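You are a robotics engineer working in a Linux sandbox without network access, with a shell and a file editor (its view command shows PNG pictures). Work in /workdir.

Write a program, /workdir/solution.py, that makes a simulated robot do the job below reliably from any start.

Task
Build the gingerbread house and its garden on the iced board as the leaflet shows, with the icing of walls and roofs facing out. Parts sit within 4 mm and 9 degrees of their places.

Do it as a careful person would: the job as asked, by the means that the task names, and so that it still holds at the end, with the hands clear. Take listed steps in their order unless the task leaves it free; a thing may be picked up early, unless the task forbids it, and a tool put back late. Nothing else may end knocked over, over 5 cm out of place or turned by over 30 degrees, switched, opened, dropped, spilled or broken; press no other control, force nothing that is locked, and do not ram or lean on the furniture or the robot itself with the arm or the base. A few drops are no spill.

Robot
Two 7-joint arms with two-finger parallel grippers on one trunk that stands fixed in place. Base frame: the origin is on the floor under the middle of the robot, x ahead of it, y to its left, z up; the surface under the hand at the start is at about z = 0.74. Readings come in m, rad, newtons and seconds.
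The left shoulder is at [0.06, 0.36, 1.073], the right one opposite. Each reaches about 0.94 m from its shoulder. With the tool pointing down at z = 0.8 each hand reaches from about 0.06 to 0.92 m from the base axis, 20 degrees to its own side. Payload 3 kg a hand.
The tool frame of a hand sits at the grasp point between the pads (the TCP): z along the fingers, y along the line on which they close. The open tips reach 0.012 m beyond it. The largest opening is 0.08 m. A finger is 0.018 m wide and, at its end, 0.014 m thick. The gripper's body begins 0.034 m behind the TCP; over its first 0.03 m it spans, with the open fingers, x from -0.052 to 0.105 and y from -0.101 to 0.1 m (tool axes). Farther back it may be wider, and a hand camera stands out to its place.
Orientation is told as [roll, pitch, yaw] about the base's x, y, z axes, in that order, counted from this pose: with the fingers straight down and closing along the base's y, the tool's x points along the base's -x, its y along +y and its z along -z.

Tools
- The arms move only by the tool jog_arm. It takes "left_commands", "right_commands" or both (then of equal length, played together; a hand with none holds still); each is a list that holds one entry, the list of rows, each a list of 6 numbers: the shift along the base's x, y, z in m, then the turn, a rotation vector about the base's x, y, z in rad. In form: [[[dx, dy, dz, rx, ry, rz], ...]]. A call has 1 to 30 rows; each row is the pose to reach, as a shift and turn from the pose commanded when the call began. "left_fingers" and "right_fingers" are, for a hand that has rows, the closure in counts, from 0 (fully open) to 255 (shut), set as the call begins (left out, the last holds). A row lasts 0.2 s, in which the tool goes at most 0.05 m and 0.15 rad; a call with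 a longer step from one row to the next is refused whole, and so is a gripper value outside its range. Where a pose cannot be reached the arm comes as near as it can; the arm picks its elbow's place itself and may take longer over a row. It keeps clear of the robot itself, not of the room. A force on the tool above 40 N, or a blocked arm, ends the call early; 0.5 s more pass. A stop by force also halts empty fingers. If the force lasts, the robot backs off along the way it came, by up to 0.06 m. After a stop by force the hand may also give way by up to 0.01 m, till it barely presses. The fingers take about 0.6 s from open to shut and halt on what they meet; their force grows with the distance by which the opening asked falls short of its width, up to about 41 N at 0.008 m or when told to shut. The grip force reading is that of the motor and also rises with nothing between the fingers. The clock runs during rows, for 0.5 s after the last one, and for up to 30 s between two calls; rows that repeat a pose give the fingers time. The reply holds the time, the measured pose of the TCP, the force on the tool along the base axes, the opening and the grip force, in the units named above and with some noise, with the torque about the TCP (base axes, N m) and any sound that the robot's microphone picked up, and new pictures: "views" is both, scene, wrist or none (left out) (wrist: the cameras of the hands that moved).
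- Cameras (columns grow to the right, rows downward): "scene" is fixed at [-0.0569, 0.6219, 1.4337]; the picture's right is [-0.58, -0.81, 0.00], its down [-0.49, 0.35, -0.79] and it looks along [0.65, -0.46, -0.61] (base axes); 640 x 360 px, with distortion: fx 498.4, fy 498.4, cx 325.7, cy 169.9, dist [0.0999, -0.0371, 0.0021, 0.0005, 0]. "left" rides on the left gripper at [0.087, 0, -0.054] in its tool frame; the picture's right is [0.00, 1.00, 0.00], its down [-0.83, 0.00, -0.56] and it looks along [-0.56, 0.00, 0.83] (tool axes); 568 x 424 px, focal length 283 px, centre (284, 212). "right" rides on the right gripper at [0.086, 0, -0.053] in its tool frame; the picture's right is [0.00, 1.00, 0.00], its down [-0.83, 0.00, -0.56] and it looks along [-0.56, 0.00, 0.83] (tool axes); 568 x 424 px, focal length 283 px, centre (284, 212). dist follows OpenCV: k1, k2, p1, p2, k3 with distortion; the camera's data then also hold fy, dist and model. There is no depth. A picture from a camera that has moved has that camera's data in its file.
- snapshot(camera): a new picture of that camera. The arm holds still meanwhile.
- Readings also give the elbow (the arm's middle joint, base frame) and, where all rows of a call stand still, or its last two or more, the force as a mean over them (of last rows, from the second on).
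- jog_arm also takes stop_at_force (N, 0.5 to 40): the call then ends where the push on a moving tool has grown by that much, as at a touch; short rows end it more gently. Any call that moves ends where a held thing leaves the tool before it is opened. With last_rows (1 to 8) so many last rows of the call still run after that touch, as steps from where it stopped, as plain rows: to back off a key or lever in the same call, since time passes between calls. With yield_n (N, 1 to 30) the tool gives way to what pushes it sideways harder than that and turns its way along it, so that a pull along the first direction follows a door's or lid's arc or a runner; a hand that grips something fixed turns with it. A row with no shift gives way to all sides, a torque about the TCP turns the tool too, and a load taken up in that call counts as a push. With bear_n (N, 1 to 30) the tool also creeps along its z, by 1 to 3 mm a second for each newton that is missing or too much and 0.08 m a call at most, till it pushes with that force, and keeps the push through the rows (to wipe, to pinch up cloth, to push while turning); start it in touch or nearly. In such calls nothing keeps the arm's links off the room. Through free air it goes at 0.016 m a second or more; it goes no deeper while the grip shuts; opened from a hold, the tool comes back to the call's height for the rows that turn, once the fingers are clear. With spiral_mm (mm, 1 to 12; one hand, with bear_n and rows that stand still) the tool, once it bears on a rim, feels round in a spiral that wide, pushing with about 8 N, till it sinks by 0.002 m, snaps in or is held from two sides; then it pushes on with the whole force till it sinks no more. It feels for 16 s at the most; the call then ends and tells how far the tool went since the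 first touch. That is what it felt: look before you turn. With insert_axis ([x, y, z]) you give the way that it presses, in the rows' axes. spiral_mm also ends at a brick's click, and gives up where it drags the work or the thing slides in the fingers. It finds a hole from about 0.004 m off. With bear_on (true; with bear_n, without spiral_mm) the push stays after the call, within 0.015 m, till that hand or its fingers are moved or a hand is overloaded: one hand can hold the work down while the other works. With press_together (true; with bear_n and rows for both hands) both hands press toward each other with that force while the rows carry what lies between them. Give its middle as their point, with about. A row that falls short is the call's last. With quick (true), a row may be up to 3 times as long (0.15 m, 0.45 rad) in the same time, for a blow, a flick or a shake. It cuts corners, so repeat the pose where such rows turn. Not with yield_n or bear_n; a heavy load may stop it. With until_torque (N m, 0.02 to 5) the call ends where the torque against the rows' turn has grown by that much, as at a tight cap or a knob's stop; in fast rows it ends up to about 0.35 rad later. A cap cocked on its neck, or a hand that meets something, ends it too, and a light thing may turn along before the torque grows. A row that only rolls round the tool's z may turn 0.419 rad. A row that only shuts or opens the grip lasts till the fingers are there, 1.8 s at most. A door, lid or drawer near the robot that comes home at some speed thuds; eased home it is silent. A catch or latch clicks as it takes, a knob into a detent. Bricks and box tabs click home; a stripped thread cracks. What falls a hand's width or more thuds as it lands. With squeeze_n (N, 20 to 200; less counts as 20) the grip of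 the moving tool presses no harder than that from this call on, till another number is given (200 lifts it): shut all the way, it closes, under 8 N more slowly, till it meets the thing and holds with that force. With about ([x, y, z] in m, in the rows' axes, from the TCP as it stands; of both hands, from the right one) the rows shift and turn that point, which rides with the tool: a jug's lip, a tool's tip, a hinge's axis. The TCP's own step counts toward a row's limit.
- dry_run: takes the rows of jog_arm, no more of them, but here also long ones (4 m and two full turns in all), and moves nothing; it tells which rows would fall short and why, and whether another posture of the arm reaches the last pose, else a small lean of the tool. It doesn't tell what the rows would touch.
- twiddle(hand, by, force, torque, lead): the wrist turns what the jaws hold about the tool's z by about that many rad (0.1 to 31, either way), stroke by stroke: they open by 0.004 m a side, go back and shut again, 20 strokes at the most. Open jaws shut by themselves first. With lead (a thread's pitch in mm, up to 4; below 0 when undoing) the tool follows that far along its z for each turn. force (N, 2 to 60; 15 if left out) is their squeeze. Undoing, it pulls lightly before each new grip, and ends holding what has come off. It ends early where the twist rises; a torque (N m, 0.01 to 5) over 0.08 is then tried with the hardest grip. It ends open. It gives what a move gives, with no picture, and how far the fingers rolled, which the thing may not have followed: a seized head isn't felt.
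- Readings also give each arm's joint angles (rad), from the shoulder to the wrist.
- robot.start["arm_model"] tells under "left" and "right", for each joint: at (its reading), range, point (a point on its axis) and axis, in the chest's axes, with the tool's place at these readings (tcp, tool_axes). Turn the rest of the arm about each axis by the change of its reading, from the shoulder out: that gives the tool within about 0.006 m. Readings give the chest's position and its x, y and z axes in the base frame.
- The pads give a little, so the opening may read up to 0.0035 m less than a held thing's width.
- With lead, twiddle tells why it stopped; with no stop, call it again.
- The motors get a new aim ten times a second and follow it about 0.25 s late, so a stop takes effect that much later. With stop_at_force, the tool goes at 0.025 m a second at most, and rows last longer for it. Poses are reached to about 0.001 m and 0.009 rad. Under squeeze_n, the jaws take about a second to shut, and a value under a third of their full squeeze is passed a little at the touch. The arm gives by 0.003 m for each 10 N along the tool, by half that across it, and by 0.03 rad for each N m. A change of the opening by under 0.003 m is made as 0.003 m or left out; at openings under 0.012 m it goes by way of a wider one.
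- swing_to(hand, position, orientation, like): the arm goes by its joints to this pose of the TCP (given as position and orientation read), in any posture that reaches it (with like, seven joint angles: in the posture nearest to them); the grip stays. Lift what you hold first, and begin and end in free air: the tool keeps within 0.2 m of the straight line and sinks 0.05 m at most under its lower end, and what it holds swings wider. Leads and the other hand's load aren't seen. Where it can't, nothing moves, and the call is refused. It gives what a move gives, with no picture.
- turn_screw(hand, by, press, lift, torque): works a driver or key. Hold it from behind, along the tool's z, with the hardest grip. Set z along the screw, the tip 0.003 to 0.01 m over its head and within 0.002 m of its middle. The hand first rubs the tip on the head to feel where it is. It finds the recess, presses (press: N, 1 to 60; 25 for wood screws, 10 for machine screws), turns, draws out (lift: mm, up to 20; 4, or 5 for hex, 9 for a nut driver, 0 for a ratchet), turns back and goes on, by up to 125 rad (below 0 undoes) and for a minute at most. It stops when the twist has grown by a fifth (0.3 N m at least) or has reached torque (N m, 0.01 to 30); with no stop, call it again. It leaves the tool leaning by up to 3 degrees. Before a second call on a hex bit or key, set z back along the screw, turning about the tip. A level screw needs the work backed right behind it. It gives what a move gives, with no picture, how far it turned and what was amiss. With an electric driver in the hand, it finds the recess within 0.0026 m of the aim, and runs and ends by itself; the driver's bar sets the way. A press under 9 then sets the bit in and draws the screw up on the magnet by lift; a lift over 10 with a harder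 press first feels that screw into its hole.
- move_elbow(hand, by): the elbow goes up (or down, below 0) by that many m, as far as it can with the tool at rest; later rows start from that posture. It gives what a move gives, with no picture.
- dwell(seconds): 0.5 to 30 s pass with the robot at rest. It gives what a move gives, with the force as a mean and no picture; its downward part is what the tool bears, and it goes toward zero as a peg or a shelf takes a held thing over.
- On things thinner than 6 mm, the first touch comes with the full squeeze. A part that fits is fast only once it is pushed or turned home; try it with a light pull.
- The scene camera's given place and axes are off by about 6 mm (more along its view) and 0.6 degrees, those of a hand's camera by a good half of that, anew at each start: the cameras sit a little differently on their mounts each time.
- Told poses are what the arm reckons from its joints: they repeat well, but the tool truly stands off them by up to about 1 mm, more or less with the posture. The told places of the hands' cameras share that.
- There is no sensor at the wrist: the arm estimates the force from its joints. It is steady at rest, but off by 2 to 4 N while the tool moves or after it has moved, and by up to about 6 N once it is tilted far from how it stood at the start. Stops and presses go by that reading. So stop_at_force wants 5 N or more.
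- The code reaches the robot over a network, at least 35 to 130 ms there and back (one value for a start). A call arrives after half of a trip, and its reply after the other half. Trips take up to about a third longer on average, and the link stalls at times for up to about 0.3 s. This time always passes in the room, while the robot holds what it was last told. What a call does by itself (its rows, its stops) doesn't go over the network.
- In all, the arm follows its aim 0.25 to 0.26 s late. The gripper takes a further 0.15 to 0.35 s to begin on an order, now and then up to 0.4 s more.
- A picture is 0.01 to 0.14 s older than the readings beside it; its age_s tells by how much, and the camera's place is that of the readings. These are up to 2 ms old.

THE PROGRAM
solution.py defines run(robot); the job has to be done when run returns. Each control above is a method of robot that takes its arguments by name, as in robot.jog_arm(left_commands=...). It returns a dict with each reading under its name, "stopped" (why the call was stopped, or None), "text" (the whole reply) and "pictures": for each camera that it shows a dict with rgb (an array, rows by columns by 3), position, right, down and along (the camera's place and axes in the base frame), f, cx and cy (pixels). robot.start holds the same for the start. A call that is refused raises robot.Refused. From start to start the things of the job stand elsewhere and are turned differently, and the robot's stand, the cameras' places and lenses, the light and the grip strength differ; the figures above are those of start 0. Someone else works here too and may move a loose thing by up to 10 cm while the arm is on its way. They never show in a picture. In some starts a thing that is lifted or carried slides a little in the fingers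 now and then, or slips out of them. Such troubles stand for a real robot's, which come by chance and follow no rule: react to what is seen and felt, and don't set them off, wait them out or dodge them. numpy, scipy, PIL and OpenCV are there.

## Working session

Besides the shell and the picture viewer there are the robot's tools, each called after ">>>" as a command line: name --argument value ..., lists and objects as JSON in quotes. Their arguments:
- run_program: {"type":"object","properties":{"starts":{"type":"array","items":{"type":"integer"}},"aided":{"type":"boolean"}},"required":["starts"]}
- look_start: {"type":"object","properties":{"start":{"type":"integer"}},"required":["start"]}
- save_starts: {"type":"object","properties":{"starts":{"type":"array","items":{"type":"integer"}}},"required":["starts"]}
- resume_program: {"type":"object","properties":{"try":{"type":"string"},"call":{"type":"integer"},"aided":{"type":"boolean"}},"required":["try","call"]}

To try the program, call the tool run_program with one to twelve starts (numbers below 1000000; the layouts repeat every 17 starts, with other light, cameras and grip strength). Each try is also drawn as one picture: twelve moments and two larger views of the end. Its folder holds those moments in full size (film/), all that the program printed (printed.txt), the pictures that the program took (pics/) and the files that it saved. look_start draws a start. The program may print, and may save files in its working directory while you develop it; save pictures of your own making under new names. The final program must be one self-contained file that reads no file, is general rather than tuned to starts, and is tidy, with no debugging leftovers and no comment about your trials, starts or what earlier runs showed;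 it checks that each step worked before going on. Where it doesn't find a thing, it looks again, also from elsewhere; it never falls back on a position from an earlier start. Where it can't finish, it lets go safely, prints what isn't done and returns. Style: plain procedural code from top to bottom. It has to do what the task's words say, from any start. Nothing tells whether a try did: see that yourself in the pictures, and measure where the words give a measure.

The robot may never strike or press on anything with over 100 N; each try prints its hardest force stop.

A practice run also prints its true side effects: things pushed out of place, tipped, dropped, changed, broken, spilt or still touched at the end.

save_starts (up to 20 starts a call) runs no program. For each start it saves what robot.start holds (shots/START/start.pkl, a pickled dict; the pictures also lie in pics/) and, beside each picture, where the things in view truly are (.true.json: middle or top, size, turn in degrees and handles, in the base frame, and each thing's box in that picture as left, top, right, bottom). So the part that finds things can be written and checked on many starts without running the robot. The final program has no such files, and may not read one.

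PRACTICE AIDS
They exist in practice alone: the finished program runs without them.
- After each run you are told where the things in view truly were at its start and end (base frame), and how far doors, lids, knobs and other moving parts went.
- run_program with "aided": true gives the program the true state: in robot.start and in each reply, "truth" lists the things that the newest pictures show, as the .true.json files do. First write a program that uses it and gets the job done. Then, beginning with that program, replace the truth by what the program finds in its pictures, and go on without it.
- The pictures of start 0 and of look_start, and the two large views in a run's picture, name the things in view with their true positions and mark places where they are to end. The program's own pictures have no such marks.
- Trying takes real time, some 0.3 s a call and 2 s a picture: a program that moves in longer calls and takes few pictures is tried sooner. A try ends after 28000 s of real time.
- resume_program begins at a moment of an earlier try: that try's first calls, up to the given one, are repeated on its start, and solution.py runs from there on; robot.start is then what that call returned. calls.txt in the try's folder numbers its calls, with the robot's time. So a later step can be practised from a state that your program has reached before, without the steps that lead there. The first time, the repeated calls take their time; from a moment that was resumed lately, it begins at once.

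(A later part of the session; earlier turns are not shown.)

```bash
cd /workdir && cat src/c_vision.py src/d_arm.py
```

```text
# ---------------------------------------------------------------------------------------------------
# Pictures
# ---------------------------------------------------------------------------------------------------

COLOURS = ["", "any", "white", "brown", "green", "red", "yellow"]


def project(view, points):
    local = carry(inverse(view["camera"]), points)
    return local[..., :2] / np.maximum(local[..., 2:], 5 * MM) * view["f"] + view["centre"]


def rays_through(view, pixels):
    flat = (np.asarray(pixels, float) - view["centre"]) / view["f"]
    return np.concatenate([flat, np.ones_like(flat[..., :1])], -1) @ view["camera"][:3, :3].T


def sample(image, pixels):
    """The image at these pixels, an array with two leading axes."""
    return cv2.remap(image, np.ascontiguousarray(pixels, np.float32), None, cv2.INTER_LINEAR,
                     borderMode=cv2.BORDER_REPLICATE)


def step_up(values, low, high):
    return np.clip((values - low) / (high - low), 0, 1)


def colour_maps(image):
    """For each colour of the kit, how much each pixel of a white-balanced picture looks like it (0 to 1)."""
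    smooth = cv2.GaussianBlur(image, (0, 0), 0.7)
    red, green, blue = [np.log(smooth[..., k] + 4) for k in range(3)]
    warm, yellow = red - green, green - blue
    maps = dict(
        white=step_up(-np.hypot(warm, yellow), -0.17, -0.09) * step_up(smooth[..., 1], 45, 75),
        brown=step_up(warm - 0.25 * yellow, 0.17, 0.27) * step_up(yellow - 0.5 * warm, -0.1, 0.0)
        * step_up(-yellow + 1.5 * warm, -0.35, -0.2),
        green=step_up(-warm + 0.3 * yellow, 0.28, 0.45),
        red=step_up(warm, 0.35, 0.55) * step_up(0.5 * warm - yellow, 0.0, 0.15),
        yellow=step_up(yellow - 1.5 * warm, 0.15, 0.35) * step_up(yellow, 0.45, 0.6) * step_up(warm, -0.1, 0.05))
    return {name: values.astype(np.float32) for name, values in maps.items()}


def make_view(picture, balance=(1, 1, 1), mount=np.eye(4)):
    """A picture with its camera. The mount is how the camera truly sits against its told place."""
    image = picture["rgb"]
    centre = np.array([picture["cx"], picture["cy"]])
    if "dist" in picture:
        lens = np.array([[picture["f"], 0, centre[0]], [0, picture["fy"], centre[1]], [0, 0, 1]])
        image = cv2.undistort(image, lens, np.array(picture["dist"], float))
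    image = image.astype(np.float32) * np.array(balance, np.float32)
    axes = Rotation.from_matrix(np.c_[picture["right"], picture["down"], picture["along"]]).as_matrix()
    told = frame(axes, picture["position"])
    return dict(picture=picture, image=image, maps=colour_maps(image), size=np.array(image.shape[1::-1]),
                told=told, camera=told @ mount, f=picture["f"], centre=centre)


def cut_at_lens(ring):
    """The piece of a polygon, given in a camera's frame, that lies ahead of the camera."""
    ahead = ring[:, 2] - 5 * MM
    kept = []
    for i in range(len(ring)):
        if ahead[i - 1] * ahead[i] < 0:
            kept.append(ring[i - 1] + (ring[i] - ring[i - 1]) * ahead[i - 1] / (ahead[i - 1] - ahead[i]))
        if ahead[i] >= 0:
            kept.append(ring[i])
    return np.array(kept).reshape(-1, 3)


def with_known(view, things):
    """The view with a drawing of what is known to be in it: for each pixel, the depth and the colour."""
    depth = np.full(view["size"][::-1], 9, np.float32)
    known = np.zeros(depth.shape, np.uint8)
    for faces, pose in things:
        to_camera = inverse(view["camera"]) @ pose
        eye = inverse(to_camera)[:3, 3]
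        for rings, normal, colour in faces:
            offset = normal @ (rings[0][0] - eye)
            if offset > -1e-5:
                continue
            rings = [carry(to_camera, ring) for ring in rings]
            rings = [ring if ring[:, 2].min() > 5 * MM else cut_at_lens(ring) for ring in rings]
            if not len(rings[0]):
                continue
            rings = [ring[:, :2] / ring[:, 2:] * view["f"] + view["centre"] for ring in rings if len(ring)]
            low = np.maximum(rings[0].min(0), 0).astype(int)
            high = np.minimum(rings[0].max(0) + 2, view["size"]).astype(int)
            if (high <= low).any():
                continue
            mask = np.zeros((high - low)[::-1], np.uint8)
            cv2.fillPoly(mask, [np.rint((ring - low) * 8).astype(np.int32) for ring in rings], 1, shift=3)
            facing = to_camera[:3, :3] @ normal / offset
            us, vs = [(np.arange(low[k], high[k]) - view["centre"][k]) / view["f"] for k in (0, 1)]
            here = 1 / np.maximum(facing[0] * us + facing[1] * vs[:, None] + facing[2], 0.1)
            patch = np.s_[low[1]:high[1], low[0]:high[0]]
            nearer = (mask > 0) & (here < depth[patch])
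            depth[patch][nearer], known[patch][nearer] = here[nearer], COLOURS.index(colour)
    return dict(view, depth=cv2.erode(depth, np.ones((3, 3), np.uint8)), known=known, gains={})


def pixel_index(view, points):
    """Row and column of each point's pixel, and whether it is in the picture with nothing known before it."""
    local = (points - view["camera"][:3, 3].astype(points.dtype)) @ view["camera"][:3, :3].astype(points.dtype)
    scale = view["f"] / np.maximum(local[..., 2], 5 * MM)
    columns, rows = [(local[..., k] * scale + float(view["centre"][k] + 0.5)).astype(np.int32) for k in (0, 1)]
    inside = (columns > 2) & (columns < view["size"][0] - 3) & (rows > 2) & (rows < view["size"][1] - 3)
    index = rows * inside, columns * inside
    return index, inside & (local[..., 2] > 0.02) & (local[..., 2] < view["depth"][index] + 4 * MM)


def explained(view, colour):
    """The pixels where a known thing accounts for this colour."""
    mask = np.isin(view["known"], [COLOURS.index(colour), COLOURS.index("any")])
    return cv2.dilate(mask.astype(np.uint8), np.ones((5, 5), np.uint8))


def visible_edges(shape, pose, view, creases=False):
    """The points of the shape's edges that stand out in the view, in the shape's frame."""
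    eye = view["camera"][:3, 3]
    edges = shape["edges"]
    to_eye = carry(inverse(pose), eye) - edges[:, :3]
    facing = [np.sum(unit(to_eye) * edges[:, k:k + 3], 1) for k in (6, 9)]
    outline = (facing[0] > 0) != (facing[1] > 0)
    sharp = (np.minimum(*facing) > 0.12) & (np.sum(edges[:, 6:9] * edges[:, 9:12], 1) < 0.75)
    points = carry(pose, edges[:, :3])
    wanted = edges[:, 2] > -1e-6 if shape is BOARD else outline | (sharp & creases)
    keep = np.flatnonzero(wanted & pixel_index(view, points)[1])
    edges, outline, points, colours = edges[keep], outline[keep], points[keep], shape["edge_colours"][keep]
    if shape is BOARD:
        return dict(rows=edges, outline=outline | True, colours=colours, telling=outline | True)
    outward = unit(np.cross(edges[:, 3:6], to_eye[keep]))
    outward *= np.sign(np.sum(outward * (edges[:, 6:9] + edges[:, 9:12]), 1) + 1e-9)[:, None]
    outward = outward @ pose[:3, :3].T
    beyond = points + 1.5 * outward * np.linalg.norm(to_eye[keep], axis=1, keepdims=True) / view["f"]
    clear = ~hides(shape, pose, eye, points + 0.3 * MM * outward * outline[:, None], 0.8 * MM)
    outline &= ~hides(shape, pose, eye, eye + 3 * (beyond - eye))
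    clear &= outline | creases
    behind = np.array(COLOURS)[view["known"][pixel_index(view, beyond)[0]]]
    return dict(rows=edges[clear], outline=outline[clear], colours=colours[clear],
                telling=(outline & (behind != colours))[clear])


def match_edges(edges, pose, view, reach):
    """Looks across each edge point for the edge in the picture, up to reach pixels away.

    Gives the points, how their pixel moves across the edge per metre, the pixels still to go, their
    weights in a fit, and how clearly each edge was seen."""
    rows = edges["rows"]
    points = carry(pose, rows[:, :3])
    if not len(rows):
        return points, points, *np.zeros((3, 0))
    pixels = project(view, points)
    along = project(view, carry(pose, rows[:, :3] + rows[:, 3:6] * rows[:, 12:])) - pixels
    length = np.linalg.norm(along, axis=1)
    along = unit(along)
    across = along[:, ::-1] * [1, -1]
    outward = project(view, carry(pose, rows[:, :3] + 0.2 * MM * (rows[:, 6:9] + rows[:, 9:12]))) - pixels
    across *= np.sign(np.sum(across * outward, 1) + 1e-9)[:, None]
    offsets = np.arange(-reach - 2, reach + 2.01, 0.5)
    line = pixels[:, None] + across[:, None] * offsets[:, None]
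    profile = sum(sample(view["image"], line + k * along[:, None]) for k in (-0.8, 0, 0.8)) / 3
    slope = np.linalg.norm(profile[:, 5:-3] - profile[:, 3:-5], axis=2)
    level = np.linalg.norm(profile[:, 4:-4], axis=2) + 40
    own = np.zeros(line.shape[:2], np.float32)
    for colour in set(edges["colours"]):
        own[edges["colours"] == colour] = sample(view["maps"][colour], line[edges["colours"] == colour])
    inside, outside = own[:, :-8], own[:, 8:]
    likely = np.where(edges["outline"][:, None], (0.05 + inside) * (1.15 - outside), 0.5 * inside * outside)
    peak = (slope[:, 1:-1] >= slope[:, :-2]) & (slope[:, 1:-1] > slope[:, 2:])
    score = (np.minimum(slope / level, 0.2) * likely * np.exp(-(offsets[4:-4] / reach) ** 2))[:, 1:-1] * peak
    best = score.argmax(1) + 1
    index = np.arange(len(rows))
    before, at, after = [slope[index, best + k] for k in (-1, 0, 1)]
    found = offsets[4:-4][best] + 0.25 * np.clip((before - after) / np.minimum(before - 2 * at + after, -1e-6), -1, 1)
    strength = step_up(at / level[index, best], 0.02, 0.08) * np.minimum(likely[index, best] * 1.5, 1)
    strength *= peak[index, best - 1]
    local = carry(inverse(view["camera"]), points)
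    gradient = np.c_[across, -np.sum(across * local[:, :2], 1) / local[:, 2]] * view["f"] / local[:, 2:]
    return points, gradient @ view["camera"][:3, :3].T, found, strength * np.minimum(length / 2, 1), strength


def motion_effect(points, gradient, about):
    """How the pixels move across their edges for a small shift and turn given in the frame about."""
    return np.c_[gradient @ about[:3, :3], np.cross(points - about[:3, 3], gradient) @ about[:3, :3]]


def robust_solve(effect, misses, weights, offset, spread, width):
    """The step that best removes the misses (pixels) while offset + step stays within its spread."""
    step = np.zeros(len(offset))
    for _ in range(4):
        trust = weights / (1 + ((misses - effect @ step) / width) ** 2) ** 2
        normal = effect.T @ (effect * trust[:, None]) + np.diag(spread ** -2.0)
        step = np.linalg.solve(normal, effect.T @ (trust * misses) - offset / spread ** 2)
    return step


def fit_pose(shape, pose, views, spread, reaches, about=None, creases=False):
    """Moves a shape till its edges lie on those in the views.

    The pose stays near its first value by spread: shifts and turns in the frame about, or the shape's middle.
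    Gives the pose, the share of its edges that was found, and how many of their points were in sight."""
    about = pose @ shift(*shape["middle"]) if about is None else about
    held, twist = inverse(about) @ pose, np.zeros(6)
    for count, reach in enumerate(reaches):
        if count % 2 == 0:
            edges = [visible_edges(shape, pose, view, creases) for view in views]
        matches = [(*match_edges(seen, pose, view, reach), seen["telling"]) for seen, view in zip(edges, views)]
        points, gradient, misses, weights, strength, telling = [np.concatenate(column) for column in zip(*matches)]
        effect = motion_effect(points, gradient, shifted(about, about[:3, :3] @ twist[:3]))
        step = robust_solve(effect, misses, weights, twist, spread, max(reach / 3, 0.7))
        twist += step
        pose = about @ from_twist(twist) @ held
    found = (strength > 0.35) & (np.abs(misses - effect @ step) < 1.2)
    return pose, (found & telling).sum() / (telling.sum() + 5), telling.sum()
# ---------------------------------------------------------------------------------------------------
# The arms: their shape, their reach and their moves
# ---------------------------------------------------------------------------------------------------

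FULL_OPENING = 80 * MM
SQUEEZE = 20                      # newtons; gingerbread cracks in a harder grip
TOUCH = 7                         # newtons at which a careful move stops
FINGERS_DOWN = np.diag([-1.0, 1.0, -1.0])
PALM = np.array([[(-23, -103, -50), (23, 103, -33)], [(-35, -106, -105), (35, 106, -50)],
                 [(-53, -23, -94), (-30, 23, -42)], [(66, -24, -64), (105, 24, -41)], [(66, -24, -90), (115, 24, -60)],
                 [(30, -12, -115), (90, 12, -66)], [(-50, -50, -250), (50, 50, -105)]]) * MM
FINGER = np.array([[(-9, 0, -10), (9, 14.5, 10.5)], [(-10.5, 0, -22), (10.5, 21, -10)],
                   [(-10.5, 0, -36), (10.5, 27, -22)]]) * MM
LINK_RADIUS = 68 * MM
BOX_CORNERS = np.indices((2, 2, 2)).reshape(3, -1).T


class Dropped(Trouble):
    """The held part has left the fingers."""


def hand_boxes(opening):
    finger = FINGER + (0, min(opening, FULL_OPENING) / 2, 0)
    return np.concatenate([finger, np.sort(finger * (1, -1, 1), axis=1), PALM])


def box_points(boxes, spacing):
    grids = [np.stack(np.meshgrid(*[np.linspace(a, b, int((b - a) / spacing) + 2) for a, b in box.T]), -1)
             for box in boxes]
    return np.vstack([grid[np.isclose(grid[..., None, :], box).any((-1, -2))] for grid, box in zip(grids, boxes)])


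def tool_pose(job, hand):
    rotation = Rotation.from_euler("xyz", job.reading[hand + "_orientation"]).as_matrix()
    return frame(rotation @ FINGERS_DOWN, job.reading[hand + "_position"])


def joint_angles(job, hand):
    return np.array(job.reading[hand + "_joint angles"])


def forward(arm, joints):
    """For rows of joint angles: the tool's poses, and a point on each joint's axis with that axis."""
    moved = np.tile(np.eye(4), (len(joints), 1, 1))
    points, axes = np.zeros((2, len(joints), 7, 3))
    for k, (point, axis) in enumerate(zip(arm["points"], arm["axes"])):
        points[:, k] = moved[:, :3, :3] @ point + moved[:, :3, 3]
        axes[:, k] = moved[:, :3, :3] @ axis
        angle = (joints[:, k] - arm["at"][k])[:, None, None]
        cross = np.cross(np.eye(3), axis)
        step = np.tile(np.eye(4), (len(joints), 1, 1))
        step[:, :3, :3] += np.sin(angle) * cross + (1 - np.cos(angle)) * (cross @ cross)
        step[:, :3, 3] = point - step[:, :3, :3] @ point
        moved = moved @ step
    return moved @ arm["tool"], points, axes


def read_arm(start, hand):
    model = start["arm_model"][hand]
    chest = frame(np.array(start["chest axes"]).T, start["chest position"])
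    limits = np.array(model["range"]) + (0.1, -0.1)
    limits[3, 0], limits[5, 0] = 0.66, 0.2     # short of the stretched elbow and the stretched wrist
    return dict(at=np.array(model["at"]), limits=limits, points=carry(chest, np.array(model["point"])),
                axes=unit(np.array(model["axis"]) @ chest[:3, :3].T),
                tool=chest @ frame(Rotation.from_matrix(np.array(model["tool_axes"]).T).as_matrix(), model["tcp"]))


def solve_joints(arm, poses, joints=None):
    """Joint angles for each of the poses, and a cost of that posture: infinite where there is none."""
    low, high = arm["limits"].T
    if not len(poses):
        return np.zeros((0, 7)), np.zeros(0)
    if joints is None:
        wrist = poses[:, :3, 3] - 0.2 * poses[:, :3, 2] - arm["points"][0]
        swing = -np.arctan2(wrist[:, 1], wrist[:, 0])
        upright = poses[:, :3, :3] @ FINGERS_DOWN
        roll = np.arctan2(upright[:, 1, 0] - upright[:, 0, 1], upright[:, 0, 0] + upright[:, 1, 1]) + swing
        middle = (low[6] + high[6]) / 2
        joints = np.tile([0, 0.4, 0, 1.8, 0, 1.0, 0], (len(poses), 1))
        joints[:, 0], joints[:, 6] = swing, (roll - middle + np.pi) % (2 * np.pi) - np.pi + middle
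    joints = np.clip(joints, low, high)
    ease = np.array([1, 1, 0.25, 1, 1, 1, 1])
    solved, active = np.zeros(len(poses), bool), np.arange(len(poses))
    for _ in range(30):
        tools, points, axes = forward(arm, joints[active])
        miss = np.c_[(poses[active, :3, 3] - tools[:, :3, 3]) * 3, rotation_vector(poses[active] @ inverse(tools))]
        done = np.linalg.norm(miss, axis=1) < 0.003
        solved[active[done]] = True
        effect = np.concatenate([np.cross(axes, tools[:, None, :3, 3] - points) * 3, axes], 2)[~done]
        active, miss = active[~done], miss[~done]
        if not len(active):
            break
        weighted = effect * ease[:, None]
        step = (weighted @ np.linalg.solve(np.swapaxes(effect, 1, 2) @ weighted + 0.002 * np.eye(6),
                                           miss[..., None]))[..., 0]
        step /= np.maximum(np.abs(step).max(1, keepdims=True) / 0.4, 1)
        joints[active] = np.clip(joints[active] + step, low, high)
    room = np.minimum(joints - low, high - joints)
    cost = np.sum(np.maximum(1 - room / 0.4, 0) ** 2, 1) + 0.15 * (joints[:, 2] ** 2 + joints[:, 4] ** 2)
    return joints, np.where(solved, cost, np.inf)


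def link_balls(arm, joints):
    """For rows of joint angles, the middles of balls that cover the forearm and the wrist."""
    _, points, _ = forward(arm, joints)
    forearm = [points[:, 3] + (points[:, 5] - points[:, 3]) * share for share in np.linspace(0, 1, 6)]
    return np.stack(forearm + [points[:, 6]], 1)


def surroundings(job, hand, without=(), other_arm=True):
    """What this hand has to keep clear of: points with a margin each, and the big flat things.

    While a part is missing, that includes all the room in which it could stand."""
    things = [thing for thing in standing_things(job) if not any(thing is skipped for skipped in without)]
    groups = [(carry(thing["pose"], thing["shape"]["skin"]), thing.get("margin", 0)) for thing in things]
    if other_arm:
        other = OTHER[hand]
        groups += hand_points(tool_pose(job, other), job.reading[other + "_opening"])
        groups.append((link_balls(job.arms[other], joint_angles(job, other)[None])[0], LINK_RADIUS))
        if job.held[other] and not any(job.held[other] is skipped for skipped in without):
            groups.append((carry(job.held[other]["pose"], job.held[other]["shape"]["skin"]), 3 * MM))
    return gather(job.table + UNSEEN_HEIGHT * bool(missing_parts(job)), groups, [thing for thing in things if thing["shape"]["radius"] > 0.15])


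def hand_points(pose, opening):
    boxes = hand_boxes(opening)
    return [(carry(pose, box_points(boxes[:6], 7 * MM)), 2 * MM), (carry(pose, box_points(boxes[6:], 18 * MM)), 12 * MM)]


def gather(table, groups, slabs=()):
    groups = [(np.zeros((1, 3)), 0)] + groups
    return SimpleNamespace(points=np.vstack([points for points, _ in groups]), table=table, slabs=slabs,
                           margins=np.concatenate([np.full(len(points), margin) for points, margin in groups]))


def boxes_clearance(around, pose, boxes, horizon=25 * MM):
    """How far the boxes, given in the frame of the pose, stay from the surroundings, up to the horizon."""
    local = (around.points - pose[:3, 3]) @ pose[:3, :3]
    reach = (horizon + around.margins)[:, None]
    near = ((local > boxes[:, 0].min(0) - reach) & (local < boxes[:, 1].max(0) + reach)).all(1)
    corners = carry(pose, boxes[:, BOX_CORNERS, [0, 1, 2]].reshape(-1, 3))
    gaps = [horizon, corners[:, 2].min() - around.table]
    gaps += [box_distance(slab["shape"]["box"][None], carry(inverse(slab["pose"]), corners)).min()
             - slab.get("margin", 0) for slab in around.slabs]
    if near.any():
        gaps.append((box_distance(boxes, local[near]) - around.margins[near]).min())
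    return min(gaps)


def links_clearance(around, balls):
    gaps = np.linalg.norm(around.points[::4, None] - balls[-3:], axis=2).min(1) - around.margins[::4]
    wide = around.margins >= LINK_RADIUS
    arms = np.linalg.norm(around.points[wide, None] - balls, axis=2).min(initial=1) - LINK_RADIUS
    return min(gaps.min(), arms, balls[:, 2].min() - around.table) - LINK_RADIUS


def rows_to(job, hand, poses):
    """The poses as rows of a call: shifts and turns from the pose that the hand was last sent to."""
    rows = np.c_[poses[:, :3, 3] - job.aim[hand][:3, 3], rotation_vector(poses @ inverse(job.aim[hand]))]
    for last, row in zip(rows, rows[1:]):
        long_way = row[3:] - 2 * np.pi * unit(row[3:])
        if np.linalg.norm(long_way - last[3:]) < np.linalg.norm(row[3:] - last[3:]):
            row[3:] = long_way
    return rows


def blend(a, b, share):
    rotation = turn(*rotation_vector(b @ inverse(a)) * share) @ a
    return frame(rotation[:3, :3], a[:3, 3] + (b[:3, 3] - a[:3, 3]) * share)


def subdivide(start, poses, step, swing):
    """A path from the start through the poses, in steps no longer than step that turn no more than swing."""
    path = []
    for a, b in zip([start] + list(poses), poses):
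        distance, angle = gap_between(a, b)
        count = int(max(distance / step, angle / swing)) + 1
        path += [blend(a, b, (k + 1) / count) for k in range(count)]


def jog(job, hand, poses, **options):
    """One call of jog_arm. Keeps track of where the hand was sent, and of what it holds."""
    reply = job.robot.jog_arm(**{hand + "_commands": [rows_to(job, hand, poses).tolist()]}, squeeze_n=SQUEEZE, **options)
    job.reading = reply
    now = tool_pose(job, hand)
    lag = np.r_[poses[-1][:3, 3] - now[:3, 3], rotation_vector(poses[-1] @ inverse(now))]
    bounds = np.repeat([0.6 * MM, 0.006], 3)
    lag = np.zeros(6) if reply["stopped"] else np.clip(lag, -bounds, bounds)
    job.aim[hand] = frame((turn(*lag[3:]) @ now)[:3, :3], now[:3, 3] + lag[:3])
    part = job.held[hand]
    if part:
        part["pose"] = now @ job.in_hand[hand]
        if "left the tool" in str(reply["stopped"]) or reply[hand + "_opening"] < 2 * MM:
            job.held[hand] = None
            raise Dropped(f"the {part['kind']} slipped out of the {hand} hand")
    return reply["stopped"]


def follow(job, hand, poses, step=45 * MM, **options):
    """Moves the hand through the poses. Gives why it was stopped, if it was."""
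    path = subdivide(job.aim[hand], poses, step, 0.11)
    while len(path):
        turned = np.linalg.norm(rows_to(job, hand, path[:30])[:, 3:], axis=1)
        count = np.argmax(turned > 2.2) if turned.max() > 2.2 else 30
        stopped = jog(job, hand, path[:count], **options)
        if stopped:
            return stopped
        if gap_between(job.aim[hand], path[:count][-1])[0] > 4 * MM or gap_between(job.aim[hand], path[:count][-1])[1] > 0.03:
            return "out of reach"
        path = path[count:]
    return None


def set_opening(job, hand, opening):
    """Opens the fingers that far, or shuts them on what lies between them, and waits till they are there."""
    counts = int(round(255 * (1 - np.clip(opening / FULL_OPENING, 0, 1))))
    jog(job, hand, job.aim[hand][None], **{hand + "_fingers": counts})
    for _ in range(4):
        before = job.reading[hand + "_opening"]
        if opening and abs(before - opening) < 1.5 * MM:
            break
        jog(job, hand, job.aim[hand][None])
        if abs(job.reading[hand + "_opening"] - before) < 0.4 * MM:
            break
    return job.reading[hand + "_opening"]


def robot_agrees(job, hand, path):
    """Asks the robot whether it can take the hand along the path."""
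    picks = np.unique(np.linspace(len(path) - 1, 0, 30).round().astype(int))
    try:
        reply = job.robot.dry_run(**{hand + "_commands": [rows_to(job, hand, path)[picks].tolist()]})
    except job.robot.Refused:
        return False
    return "fall short" not in reply["text"]


def path_is_clear(job, hand, path, seeds, around, opening):
    """Whether the hand, its arm and its load stay clear along the path, or at least get no closer than at its ends."""
    joints, cost = solve_joints(job.arms[hand], path, seeds)
    if not np.isfinite(cost[2:]).all():
        return False
    balls, boxes, part = link_balls(job.arms[hand], joints), hand_boxes(opening), job.held[hand]
    tests = [lambda k: boxes_clearance(around, path[k], boxes), lambda k: links_clearance(around, balls[k])]
    if part:
        tests.append(lambda k: boxes_clearance(around, path[k] @ job.in_hand[hand], part["shape"]["box"][None]))
    along = np.r_[0, np.cumsum(np.linalg.norm(np.diff(path[:, :3, 3], axis=0), axis=1))]
    for test in tests:
        needed = np.minimum(np.minimum(test(0) + 0.1 * along, test(-1) + 0.1 * (along[-1] - along)) - 1 * MM, 18 * MM)
        if any(test(k) < needed[k] for k in np.argsort(np.abs(along - along[-1] / 2))):
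            return False
    return True


def find_route(job, hand, goal, around, opening):
    """Stretches that take the hand to the goal: straight if that is free, else up, across and down."""
    arm, start = job.arms[hand], job.aim[hand]
    target, cost = solve_joints(arm, goal[None])
    if not np.isfinite(cost[0]):
        return None
    now = joint_angles(job, hand)
    count = int(max(np.abs(target - now).max() / 0.1, gap_between(start, goal)[0] / 0.02)) + 2
    shares = np.linspace(0, 1, count + 1)[1:]
    joints = now + (target - now) * shares[:, None]
    turning = forward(arm, joints)[0]
    turning[-1] = goal
    lowest = min(start[2, 3], goal[2, 3])
    for height, draw in [(0, 0)] + [(lowest + rise, draw) for rise in (0.02, 0.04, 0.06, 0.09, 0.12, 0.16, 0.2, 0.26)
                                    for draw in (0, 0.3)]:
        ends = []
        for pose in (start, goal):
            rise = max(height - pose[2, 3], 0)
            ends.append(shifted(pose, rise * (UP + draw * unit(arm["points"][0] - pose[:3, 3]))))
        across = turning.copy()
        across[:, :3, 3] = ends[0][:3, 3] + (ends[1][:3, 3] - ends[0][:3, 3]) * shares[:, None]
        across[:, :3, 3] += np.outer(np.sin(np.pi * shares), unit(arm["points"][0] - across[count // 2, :3, 3])) * draw / 5
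        up, down = subdivide(start, [ends[0]], 15 * MM, 1), subdivide(ends[1], [goal], 15 * MM, 1)
        path = np.concatenate([start[None], up, across, down])
        seeds = np.concatenate([np.tile(now, (len(up) + 1, 1)), joints, np.tile(target, (len(down), 1))])
        if path_is_clear(job, hand, path, seeds, around, opening) and robot_agrees(job, hand, path):
            thinned = across[np.unique(np.linspace(count - 1, 0, max(count // 2, 1)).round().astype(int))]
            return [[ends[0]]] * (len(up) > 1) + [list(thinned)] + [[goal]] * (len(down) > 1)
    return None


def try_travel(job, hand, goal, opening=None):
    """Takes the hand to the goal by a clear route, if there is one. Empty fingers go to the opening on the way."""
    now = job.reading[hand + "_opening"]
    route = find_route(job, hand, goal, surroundings(job, hand), max(now, opening or 0))
    if route is None:
        return False
    options = {} if opening is None else {hand + "_fingers": int(round(255 * (1 - opening / FULL_OPENING)))}
    for stretch in route:
        stopped = follow(job, hand, stretch, **options)
        if stopped:
            raise Trouble(f"the {hand} hand was stopped on its way: {stopped}")
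    return True


def park(job, hand):
    """Takes the hand to its own side, well above the table."""
    shoulder = job.arms[hand]["points"][0]
    for ahead, out, height in ((0.42, 0.04, 0.3), (0.36, 0.14, 0.34), (0.5, 0.1, 0.38)):
        goal = frame(FINGERS_DOWN, (shoulder[0] + ahead, shoulder[1] + SIDE[hand] * out, job.table + height))
        if gap_between(job.aim[hand], goal)[0] < 5 * MM or try_travel(job, hand, goal):
            return True
    return False


def travel(job, hand, goal, opening=None):
    """Takes the hand to the goal. The other hand makes way if it has to."""
    if try_travel(job, hand, goal, opening):
        return
    if not job.held[OTHER[hand]] and park(job, OTHER[hand]) and try_travel(job, hand, goal, opening):
        return
    if not (park(job, hand) and try_travel(job, hand, goal, opening)):
        raise Trouble(f"the {hand} hand finds no way")
```

```bash
cd /workdir && cat src/e_board.py src/f_search.py
```

```text
# ---------------------------------------------------------------------------------------------------
# Looking: where to hold a camera, where the board is, and how the cameras sit on the hands
# ---------------------------------------------------------------------------------------------------

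def standing_things(job):
    loose = [part for part in job.parts if part["pose"] is not None and not any(part is p for p in job.held.values())]
    return job.fixtures + loose


def hand_faces(job, hand):
    boxes = hand_boxes(job.reading[hand + "_opening"]) + np.array([[-1], [1]]) * (1.5 * MM, 0, 1.5 * MM)
    return [face for box in boxes for face in box_faces(box)], tool_pose(job, hand)


def take_view(job, hand):
    """A new picture from the hand's camera, once the arm is at rest."""
    jog(job, hand, job.aim[hand][None], views="wrist")
    view = make_view(job.reading["pictures"][hand], job.balance[hand], job.mount[hand])
    return dict(view, hand=hand, hands=[hand_faces(job, each) for each in HANDS])


def in_scene(job, view, without=()):
    """The view with the hands and all known things drawn in, but for those left out."""
    things = standing_things(job) + [part for part in job.held.values() if part]
    return with_known(view, view["hands"] + [(thing["shape"]["faces"], thing["pose"]) for thing in things
                                             if not any(thing is skipped for skipped in without)])


def cameras_around(target, distances):
    """Camera poses that look at the target, with the heading, dip, roll and distance of each."""
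    grid = np.meshgrid(np.arange(-180, 180, 15) * DEG, np.array([20, 30, 42, 55, 70, 85]) * DEG,
                       np.array([0, -40, 40, -90, 90, 180]) * DEG, distances)
    heading, dip, roll, distance = [values.ravel() for values in grid]
    cameras = np.tile(np.eye(4), (len(roll), 1, 1))
    cameras[:, :3, :3] = Rotation.from_euler("ZYZ", np.c_[heading, dip + 90 * DEG, roll + 90 * DEG]).as_matrix()
    cameras[:, :3, 3] = target - cameras[:, :3, 2] * distance[:, None]
    return SimpleNamespace(poses=cameras, along=cameras[:, :3, 2], heading=heading, dip=dip, roll=roll, distance=distance)


def hidden_share(job, camera, points, things):
    view = dict(camera=camera, f=200.0, centre=np.array([80.0, 80.0]), size=np.array([160, 160]))
    return 1 - pixel_index(with_known(view, things), points)[1].mean()


def aim_camera(job, hand, cameras, cost, points=None, blockers=(), keep_off=()):
    """Takes the hand to the least costly of the camera poses that it can reach, and that shows the points."""
    tools = cameras.poses @ inverse(job.lens[hand] @ job.mount[hand])
    joints, strain = solve_joints(job.arms[hand], tools)
    effort = np.abs(joints - joint_angles(job, hand)).max(1)
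    cost = cost + 0.5 * strain + 0.12 * effort + 0.6 * np.maximum(tools[:, 2, 2] + 0.75, 0)
    around, boxes = surroundings(job, hand), hand_boxes(FULL_OPENING)
    balls = link_balls(job.arms[hand], joints)
    choices = []
    for k in np.argsort(cost)[:np.isfinite(cost).sum()]:
        if len(choices) >= 40 or (len(choices) >= 4 and cost[k] > min(choices)[0]):
            break
        if all(min(boxes_clearance(zone, tools[k], boxes), links_clearance(zone, balls[k])) > 20 * MM
               for zone in (around, *keep_off)):
            hidden = 0 if points is None else hidden_share(job, cameras.poses[k], points, blockers)
            choices.append((cost[k] + 3 * hidden, k))
    return any(try_travel(job, hand, tools[k], FULL_OPENING) for _, k in sorted(choices)[:8])


def look_at(job, hand, target, heading, dip, distance):
    """A view of the target from about that direction and distance, or None if the hand can get nowhere near."""
    cameras = cameras_around(target, distance * np.array([0.85, 1, 1.2, 1.45]))
    along = np.array([np.cos(heading) * np.cos(dip), np.sin(heading) * np.cos(dip), -np.sin(dip)])
    cost = 3 * np.linalg.norm(cameras.along - along, axis=1) + 2 * np.abs(np.log(cameras.distance / distance))
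    return take_view(job, hand) if aim_camera(job, hand, cameras, cost) else None


def spot_board(views, height):
    """The board's rough pose, from the dark lines of its slots and rim, and how well they match (0 to 1)."""
    def dark_lines(gray):
        lines = cv2.morphologyEx(gray, cv2.MORPH_CLOSE, np.ones((7, 7), np.uint8)) - gray
        return cv2.GaussianBlur(np.minimum(lines, 0.6), (0, 0), 1.5), cv2.GaussianBlur(gray, (0, 0), 1.5)

    cell = 2.5 * MM
    ground = np.stack(np.meshgrid(np.arange(0.15, 1.15, cell), np.arange(-0.7, 0.7, cell), height), -1)[:, :, 0]
    maps = []
    for view in views:
        gray = np.log(cv2.GaussianBlur(view["image"].min(2), (0, 0), 0.6) + 20)
        maps.append(dark_lines(sample(gray, project(view, ground))))
    patch = np.stack(np.meshgrid(np.arange(-60, 61) * cell, np.arange(-70, 71) * cell, 0), -1)[:, :, 0]
    best = (-1, None)
    for yaw in np.arange(-180, 180, 6) * DEG:
        local = carry(turn(z=-yaw), patch)
        icing = distance_from(BOARD, np.eye(4), local - (0, 0, 2 * MM)) < 0
        rim = (np.abs(local[..., :2]) < BOARD["box"][1, :2] + 2 * MM).all(-1)
        model = dark_lines(np.where(icing, 1.2, np.where(rim, 0, 0.7)).astype(np.float32))
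        scores = [sum(cv2.matchTemplate(seen, part, cv2.TM_CCOEFF_NORMED) for seen, part in zip(both, model)) / 2
                  for both in maps]
        score = np.sum([cv2.dilate(np.clip(each, 0, 1), np.ones((5, 5), np.uint8)) ** 3 for each in scores], 0)
        row, column = np.unravel_index(cv2.GaussianBlur(score, (0, 0), 1.5).argmax(), score.shape)
        if score[row, column] > best[0]:
            best = (score[row, column], shift(*ground[row + 70, column + 60]) @ turn(z=yaw))
    return best[1], min(best[0] ** (1 / 3), 1)


def white_balance(views, board):
    """Gains for red, green and blue that make the board's icing white."""
    icing = carry(board, BOARD["surface"][BOARD["surface"][:, 2] > -1e-6, :3])
    colours = []
    for view in views:
        index, seen = pixel_index(with_known(view, view["hands"]), icing)
        colours.append(view["picture"]["rgb"][index][seen])
    colours = np.vstack(colours).astype(float) + 1
    colours = colours[(colours.max(1) < 250) & (colours[:, 1] >= np.percentile(colours[:, 1], 25))]
    return np.median(colours[:, 1:2] / colours, 0) if len(colours) else np.ones(3)


def calibrate(job, views, board):
    """Fits the board's pose and both cameras' mounts to the views. Gives the pose and the share of edges found."""
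    mounts = {hand: np.eye(4) for hand in HANDS}
    sags = [np.eye(4) for _ in views]
    views = [with_known(view, view["hands"]) for view in views]
    spread = np.concatenate([np.repeat(pair, 3) for pair in
                             [(0.05, 0.05)] + [(6 * MM, 0.01)] * 2 + [(0.5 * MM, 0.001)] * len(views)])
    spread[3:5] = 0.001
    for reach in (16, 16, 12, 12, 8, 5, 3, 2.5, 2.5, 2.5):
        rows = []
        for k, view in enumerate(views):
            view["camera"] = view["told"] @ sags[k] @ mounts[view["hand"]]
            points, gradient, misses, weights, _ = match_edges(visible_edges(BOARD, board, view), board, view, reach)
            effect = np.zeros((len(points), 3 + len(views), 6))
            effect[:, 0] = motion_effect(points, gradient, board)
            effect[:, 1 + HANDS.index(view["hand"])] = effect[:, 3 + k] = -motion_effect(points, gradient, view["camera"])
            rows.append((effect.reshape(len(points), len(spread)), misses, weights))
        effect, misses, weights = [np.concatenate(column) for column in zip(*rows)]
        offset = np.concatenate([to_twist(pose) for pose in [np.eye(4), *mounts.values(), *sags]])
        offset[3:5] = board[2, 1], -board[2, 0]
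        steps = [from_twist(step) for step in robust_solve(effect, misses, weights, offset, spread, reach / 4).reshape(-1, 6)]
        board = board @ steps[0]
        mounts = {hand: mounts[hand] @ step for hand, step in zip(HANDS, steps[1:])}
        sags = [sag @ step for sag, step in zip(sags, steps[3:])]
    share = np.mean((weights > 0.2) & (np.abs(misses) < 1)) if len(misses) else 0
    if share > 0.5:
        job.mount = mounts
    return board, share


def find_board(job):
    """Finds the board and calibrates the hand cameras on it."""
    views = [make_view(picture) for picture in job.robot.start["pictures"].values()]
    table = job.table
    for attempt in range(4):
        board, likeness = spot_board(views, table + BOARD_HEIGHT)
        if likeness > 0.45 or attempt:
            job.leaflet = dict(shape=LEAFLET, pose=board @ LEAFLET_BOUND, margin=10 * MM)
            job.fixtures = [job.leaflet]
            close = []
            for hand in HANDS:
                for ahead, heading, dip, distance in ((0, 0, 55, 0.33), (0, -50, 45, 0.3), (-0.03, -90, 62, 0.28),
                                                      (-0.03, 0, 85, 0.27), (-0.02, 35, 50, 0.27)):
                    target = board[:3, 3] + (ahead, 0, 0)
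                    close.append(look_at(job, hand, target, SIDE[hand] * heading * DEG, dip * DEG, distance))
                park(job, hand)
            close = [view for view in close if view]
            if len(close) > 5:
                board = spot_board(close, table + BOARD_HEIGHT)[0]
                job.balance = {hand: white_balance([v for v in close if v["hand"] == hand], board) for hand in HANDS}
                close = [dict(view, **make_view(view["picture"], job.balance[view["hand"]])) for view in close]
                board, share = calibrate(job, close, board)
                if share > 0.5:
                    job.board = dict(shape=BOARD, pose=board)
                    job.fixtures.append(job.board)
                    job.table = board[2, 3] - BOARD_HEIGHT
                    return [dict(view, camera=view["told"] @ job.mount[view["hand"]]) for view in close]
        wide = [look_at(job, hand, np.array([0.6, SIDE[hand] * (0.15 + 0.1 * attempt), table]), 0, 60 * DEG, 0.45)
                for hand in HANDS]
        views = [view for view in wide if view] or views
    raise Trouble("the board was not found")


# ---------------------------------------------------------------------------------------------------
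# Finding the leaflet and the parts
# ---------------------------------------------------------------------------------------------------

FLIPS = [turn(x=np.pi), turn(y=np.pi), turn(y=np.pi / 2)]
RESTS = np.array([np.eye(4), turn(x=90 * DEG), turn(x=-90 * DEG), turn(y=90 * DEG), turn(y=-90 * DEG), turn(x=np.pi)])
RACK_FLOOR = 4 * MM
SURE, LIKELY = 0.55, 0.38         # shares of a part's edges that have to be seen


def find_leaflet(job, views):
    """The leaflet's pose, from the step between paper and table along its lower edge and sides."""
    rim = [((x, 0, 0), (0, 0, 1)) for x in np.linspace(-200, 200, 14)]
    rim += [((side * 210, 0, z), (-side, 0, 0)) for side in (1, -1) for z in (15, 35, 55)]
    points, inward = np.array(rim).transpose(1, 0, 2)
    views = [in_scene(job, view, [job.leaflet]) for view in views]
    middle, span = np.array([0.22, 0, 0]), np.array([0.12, 0.16, 40 * DEG])
    for count, step in ((12000, 9), (3000, 4), (2000, 2)):
        tries = middle + span * job.random.uniform(-1, 1, (count, 3))
        poses = np.tile(np.eye(4), (count, 1, 1))
        poses[:, :3, :3] = Rotation.from_euler("z", tries[:, 2:]).as_matrix()
        poses[:, :3, 3] = np.c_[tries[:, :2], np.full(count, -BOARD_HEIGHT)]
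        poses = job.board["pose"] @ poses @ LEAFLET_LEAN
        score = np.zeros(count)
        for view in views:
            (inner, seen), (outer, also) = [pixel_index(view, placed_points(poses, (points + s * step * inward) * MM))
                                            for s in (1, -1)]
            score += np.sum((view["maps"]["white"][inner] - view["maps"]["white"][outer]) * seen * also, 1)
        middle, span = tries[score.argmax()], np.array([0.1, 0.3, 0.25]) * span
    return poses[score.argmax()]


def placed_points(poses, points):
    return points.astype(np.float32) @ np.swapaxes(poses[:, :3, :3], 1, 2).astype(np.float32) \
        + poses[:, None, :3, 3].astype(np.float32)


def gain_map(view, colour):
    """For each pixel: 1 where it has the colour and nothing known accounts for that, -1 where it has not."""
    if colour not in view["gains"]:
        seen = cv2.morphologyEx(view["maps"][colour], cv2.MORPH_CLOSE, np.ones((5, 5), np.uint8))
        view["gains"][colour] = np.where(explained(view, colour), 0.2 * seen, seen) - (1 - seen)
    return view["gains"][colour]


def surface_sample(shape, count):
    area = np.cumsum(shape["surface"][:, 6])
    picks = np.searchsorted(area, (np.arange(count) * 0.618034 % 1) * area[-1])
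    return shape["surface"][picks], shape["surface_colours"][picks]


def colour_score(shape, poses, views, count):
    """For each pose: how much of the shape lies on its own colours, and how much of it is in sight at all."""
    surface, colours = surface_sample(shape, count)
    points = placed_points(poses, surface[:, :3])
    score, seen = np.zeros((2, len(poses)))
    for view in views:
        to_eye = np.einsum("nji,nj->ni", poses[:, :3, :3], view["camera"][:3, 3] - poses[:, :3, 3]) - shape["middle"]
        index, visible = pixel_index(view, points)
        weight = np.maximum(unit(to_eye) @ surface[:, 3:6].T, 0) * visible
        for colour in set(colours):
            own = colours == colour
            score += np.sum(weight[:, own] * gain_map(view, colour)[index[0][:, own], index[1][:, own]], 1)
        seen += weight.sum(1)
    return score / count, seen / count


def best_views(views, point, count):
    """Those of the views that show the point from nearest."""
    cloud = point + 0.02 * np.vstack([np.eye(3), -np.eye(3)[:2], np.zeros((1, 3))])
    worth = [pixel_index(view, cloud)[1].mean() / np.linalg.norm(view["camera"][:3, 3] - point) for view in views]
    return [views[k] for k in np.argsort(worth)[::-1][:count] if worth[k] > 0] or views[:1]


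def floor_height(job, points):
    local = carry(inverse(job.board["pose"]), points)
    return job.table + BOARD_HEIGHT * (np.abs(local[..., :2]) < BOARD["box"][1, :2]).all(-1)


def colour_cloud(job, colour, views, middle, span):
    """Points in a box on the table that have the colour in the views, with nothing known to account for it."""
    points = job.random.uniform(-1, 1, (int(5e5 * span[0] * span[1] * 4) + 30000, 3))
    points = np.c_[middle[:2] + points[:, :2] * span[:2], job.table + 3 * MM + points[:, 2] ** 2 * span[2]]
    score, seen = np.zeros((2, len(points)))
    for view in views:
        index, visible = pixel_index(view, points.astype(np.float32))
        score += gain_map(view, colour)[index] * visible
        seen += visible
    return points[(score > 0.3 * seen) & (score > 1.1)]


def lowest_corner(shape, poses):
    return (poses[:, 2, :3] @ shape["corners"].T).min(1) + poses[:, 2, 3]


def scatter(job, shape, cloud, count):
    """Random poses with their middles in the cloud. Most of them rest on a side, the others lean."""
    random = job.random
    poses = RESTS[random.choice(6, count, p=[0.4, 0.22, 0.22, 0.05, 0.05, 0.06])]
    leaning = random.random(count) < 0.3
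    lean = Rotation.from_rotvec(random.normal(0, 0.5, (count, 3)) * leaning[:, None])
    poses[:, :3, :3] = (Rotation.from_euler("z", random.uniform(0, 2 * np.pi, (count, 1))) * lean).as_matrix() @ poses[:, :3, :3]
    middles = cloud[random.integers(len(cloud), size=count)]
    poses[:, :3, 3] = middles - poses[:, :3, :3] @ shape["middle"]
    above = lowest_corner(shape, poses) - floor_height(job, middles)
    poses[:, 2, 3] -= np.where(random.random(count) < 0.75, above, np.minimum(above, 0))
    return poses


def climb(job, shape, poses, views):
    """Lets each of the poses drift to a better colour score nearby."""
    random, count, brood = job.random, len(poses), 12
    for scale in np.geomspace(1, 0.15, 14):
        steps = random.normal(0, scale, (count, brood, 6)) * np.repeat([7 * MM, 0.2], 3)
        steps[:, ::2, 2:5] = 0
        steps[:, 0] = 0
        tries = np.repeat(poses, brood, 0) @ shift(*shape["middle"])
        tries[:, :3, :3] = Rotation.from_rotvec(steps[..., 3:].reshape(-1, 3)).as_matrix() @ tries[:, :3, :3]
        tries = shifted(tries, steps[..., :3].reshape(-1, 3)) @ shift(*-shape["middle"])
        tries[:, 2, 3] += np.maximum(job.table - lowest_corner(shape, tries), 0)
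        scores = colour_score(shape, tries, views, 90)[0].reshape(count, brood)
        poses = tries[np.arange(count) * brood + scores.argmax(1)]
    return poses, scores.max(1)


def distinct(shape, poses, scores, count, apart):
    """The best of the poses that put the shape's box in different places."""
    marks = placed_points(poses, np.array([shape["middle"], *[shape["middle"] + axis for axis in np.diag(shape["box"][1] - shape["middle"])]]))
    marks[:, 1:] = np.abs(marks[:, 1:] - marks[:, :1])
    order, kept = np.argsort(-scores)[:40 * count], []
    while len(order) and len(kept) < count:
        kept.append(order[0])
        order = order[np.abs(marks[order] - marks[order[0]]).max((1, 2)) > apart]
    return poses[kept]


def judged_fit(shape, pose, views, spread, reaches, **options):
    """A fit, with how sure it is by edges and colours, and its merit against other fits in the same views."""
    pose, share, evidence = fit_pose(shape, pose, views, spread, reaches, **options)
    score, seen = colour_score(shape, pose[None], views, 600)
    sureness = share * step_up(score[0] / (seen[0] + 0.01), -0.4, 0.3)
    return SimpleNamespace(pose=pose, sureness=sureness, views=views, evidence=evidence,
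                           merit=sureness * max(score[0], 0.01) * shape["surface"][:, 6].sum())


def settled(job, shape, pose):
    """The pose of a resting part, set level and onto the floor under it where it is nearly so."""
    middle = carry(pose, shape["middle"])
    axis = np.abs(pose[2, :3]).argmax()
    level = turn(*np.cross(pose[:3, axis] * np.sign(pose[2, axis]), UP))
    level = shift(*middle) @ level @ shift(*-middle) @ pose
    if np.linalg.norm(carry(level, shape["corners"]) - carry(pose, shape["corners"]), axis=1).max() > 2.5 * MM:
        return pose
    floors = job.table + np.array([0, BOARD_HEIGHT - SLOT_DEPTH, BOARD_HEIGHT] + [RACK_FLOOR] * shape["plate"])
    fall = min(floors - lowest_corner(shape, level[None])[0], key=abs)
    return shifted(level, fall * UP * (abs(fall) < 2 * MM))


def refit(job, shape, pose, views):
    """Fits a resting part from a rough pose."""
    fit = judged_fit(shape, pose, views, np.repeat([6 * MM, 0.12], 3), (7, 7, 5, 4, 3, 2, 2, 2))
    sunk = step_up(job.table - lowest_corner(shape, fit.pose[None])[0], 2 * MM, 10 * MM)
    fit.sureness, fit.merit = fit.sureness * (1 - sunk), fit.merit * (1 - sunk)
    return fit


def icing_forward(shape, pose, views):
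    """Evidence that a plate's icing lies on its -y face (above 0) or on its other face (below 0)."""
    solid = shape["solids"][0]
    grid = np.stack(np.meshgrid(*[np.arange(solid["low"][k], solid["high"][k], 1.3 * MM) for k in range(3)]), -1)[0]
    grid = grid[outline_distance(solid, grid) < -2.5 * MM]
    evidence = 0
    for view in views:
        to_eye = unit(carry(inverse(pose), view["camera"][:3, 3]) - shape["middle"])
        index, visible = pixel_index(view, carry(pose, grid * (1, -np.sign(to_eye[1]), 1)))
        if visible.sum() > 50 and abs(to_eye[1]) > 0.3:
            blue = view["image"][index][visible, 2] + 8
            iced = np.mean(blue > 1.8 * np.median(blue))
            evidence -= to_eye[1] * visible.mean() * np.clip(iced / 0.03 - 1, -1, 1)
    return evidence


def search(job, shape, views, middle, span):
    """The best fit of the shape in a box on the table, or None if its colour is not there."""
    cloud = colour_cloud(job, shape["colour"], views, middle, span)
    if len(cloud) < 2:
        return None
    poses = scatter(job, shape, cloud, int(np.clip(12 * len(cloud), 3000, 16000)))
    poses = distinct(shape, poses, colour_score(shape, poses, views, 36)[0], 50, 12 * MM)
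    poses = distinct(shape, *climb(job, shape, poses, views), 6, 8 * MM)
    fits = [refit(job, shape, pose, best_views(views, carry(pose, shape["middle"]), 6)) for pose in poses]
    best = max(fits, key=lambda fit: fit.sureness * fit.merit)
    centre = shift(*shape["middle"])
    flipped = climb(job, shape, np.array([best.pose @ centre @ flip @ inverse(centre) for flip in FLIPS]), best.views)[0]
    return max([best] + [refit(job, shape, pose, best.views) for pose in (best.pose, *flipped)], key=lambda fit: fit.merit)


def likeliest_part(job, part, fit):
    """Among the missing parts that look alike, the one that fits best where this one was found, with its fit."""
    best = part, fit
    for rival in job.parts:
        shape = rival["shape"]
        if (rival["pose"] is None and shape is not part["shape"] and shape["colour"] == part["shape"]["colour"]
                and 0.7 < shape["radius"] / part["shape"]["radius"] < 1.45):
            starts = np.array([fit.pose, fit.pose @ shift(*part["shape"]["middle"] - shape["middle"])])
            for start in (fit.pose, *climb(job, shape, starts, fit.views)[0]):
                other = refit(job, shape, start, fit.views)
                if other.merit > best[1].merit:
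                    best = rival, other
    return best


def search_missing(job, views, middle, span, needed):
    """Looks for the parts without a pose, the large ones first. Gives the places of finds that were not sure enough."""
    hints = []
    for part in sorted(job.parts, key=lambda each: -each["shape"]["surface"][:, 6].sum()):
        while part["pose"] is None:
            seen = [in_scene(job, view) for view in views]
            fit = search(job, part["shape"], seen, middle, span)
            if fit is None or fit.sureness < needed:
                hints += [carry(fit.pose, part["shape"]["middle"])] if fit and fit.sureness > 0.1 else []
                break
            found, fit = likeliest_part(job, part, fit)
            turned = found["shape"]["plate"] and icing_forward(found["shape"], fit.pose, seen) < 0
            found["pose"] = settled(job, found["shape"], fit.pose) @ turn(z=np.pi * turned)
    return hints


def is_racked(job, part):
    return (part["pose"] is not None and part["shape"]["plate"] and part["pose"][2, 2] > 0.95
            and 1.5 * MM < part["pose"][2, 3] - job.table < 8 * MM)


def racks_under(job, parts):
    """The racks: one runs under each row of upright plates that stand a little above the table."""
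    racked = [part for part in parts if is_racked(job, part)]
    racks = []
    for part in sorted(racked, key=lambda each: -each["shape"]["box"][1, 0]):
        pose = shift(*part["pose"][:2, 3], job.table) @ turn(z=heading_of(part["pose"]))
        row = [other for other in racked if (np.abs(carry(inverse(pose), other["pose"][:3, 3])[:2]) < (0.17, 0.01)).all()]
        if any(other is part for other in row):
            ends = np.concatenate([carry(inverse(pose) @ other["pose"], other["shape"]["corners"])[:, 0] for other in row])
            racks.append(dict(shape=rack_shape(ends.min() / MM - 6, ends.max() / MM + 6), pose=pose))
            racked = [other for other in racked if not any(other is member for member in row)]
    return racks
```

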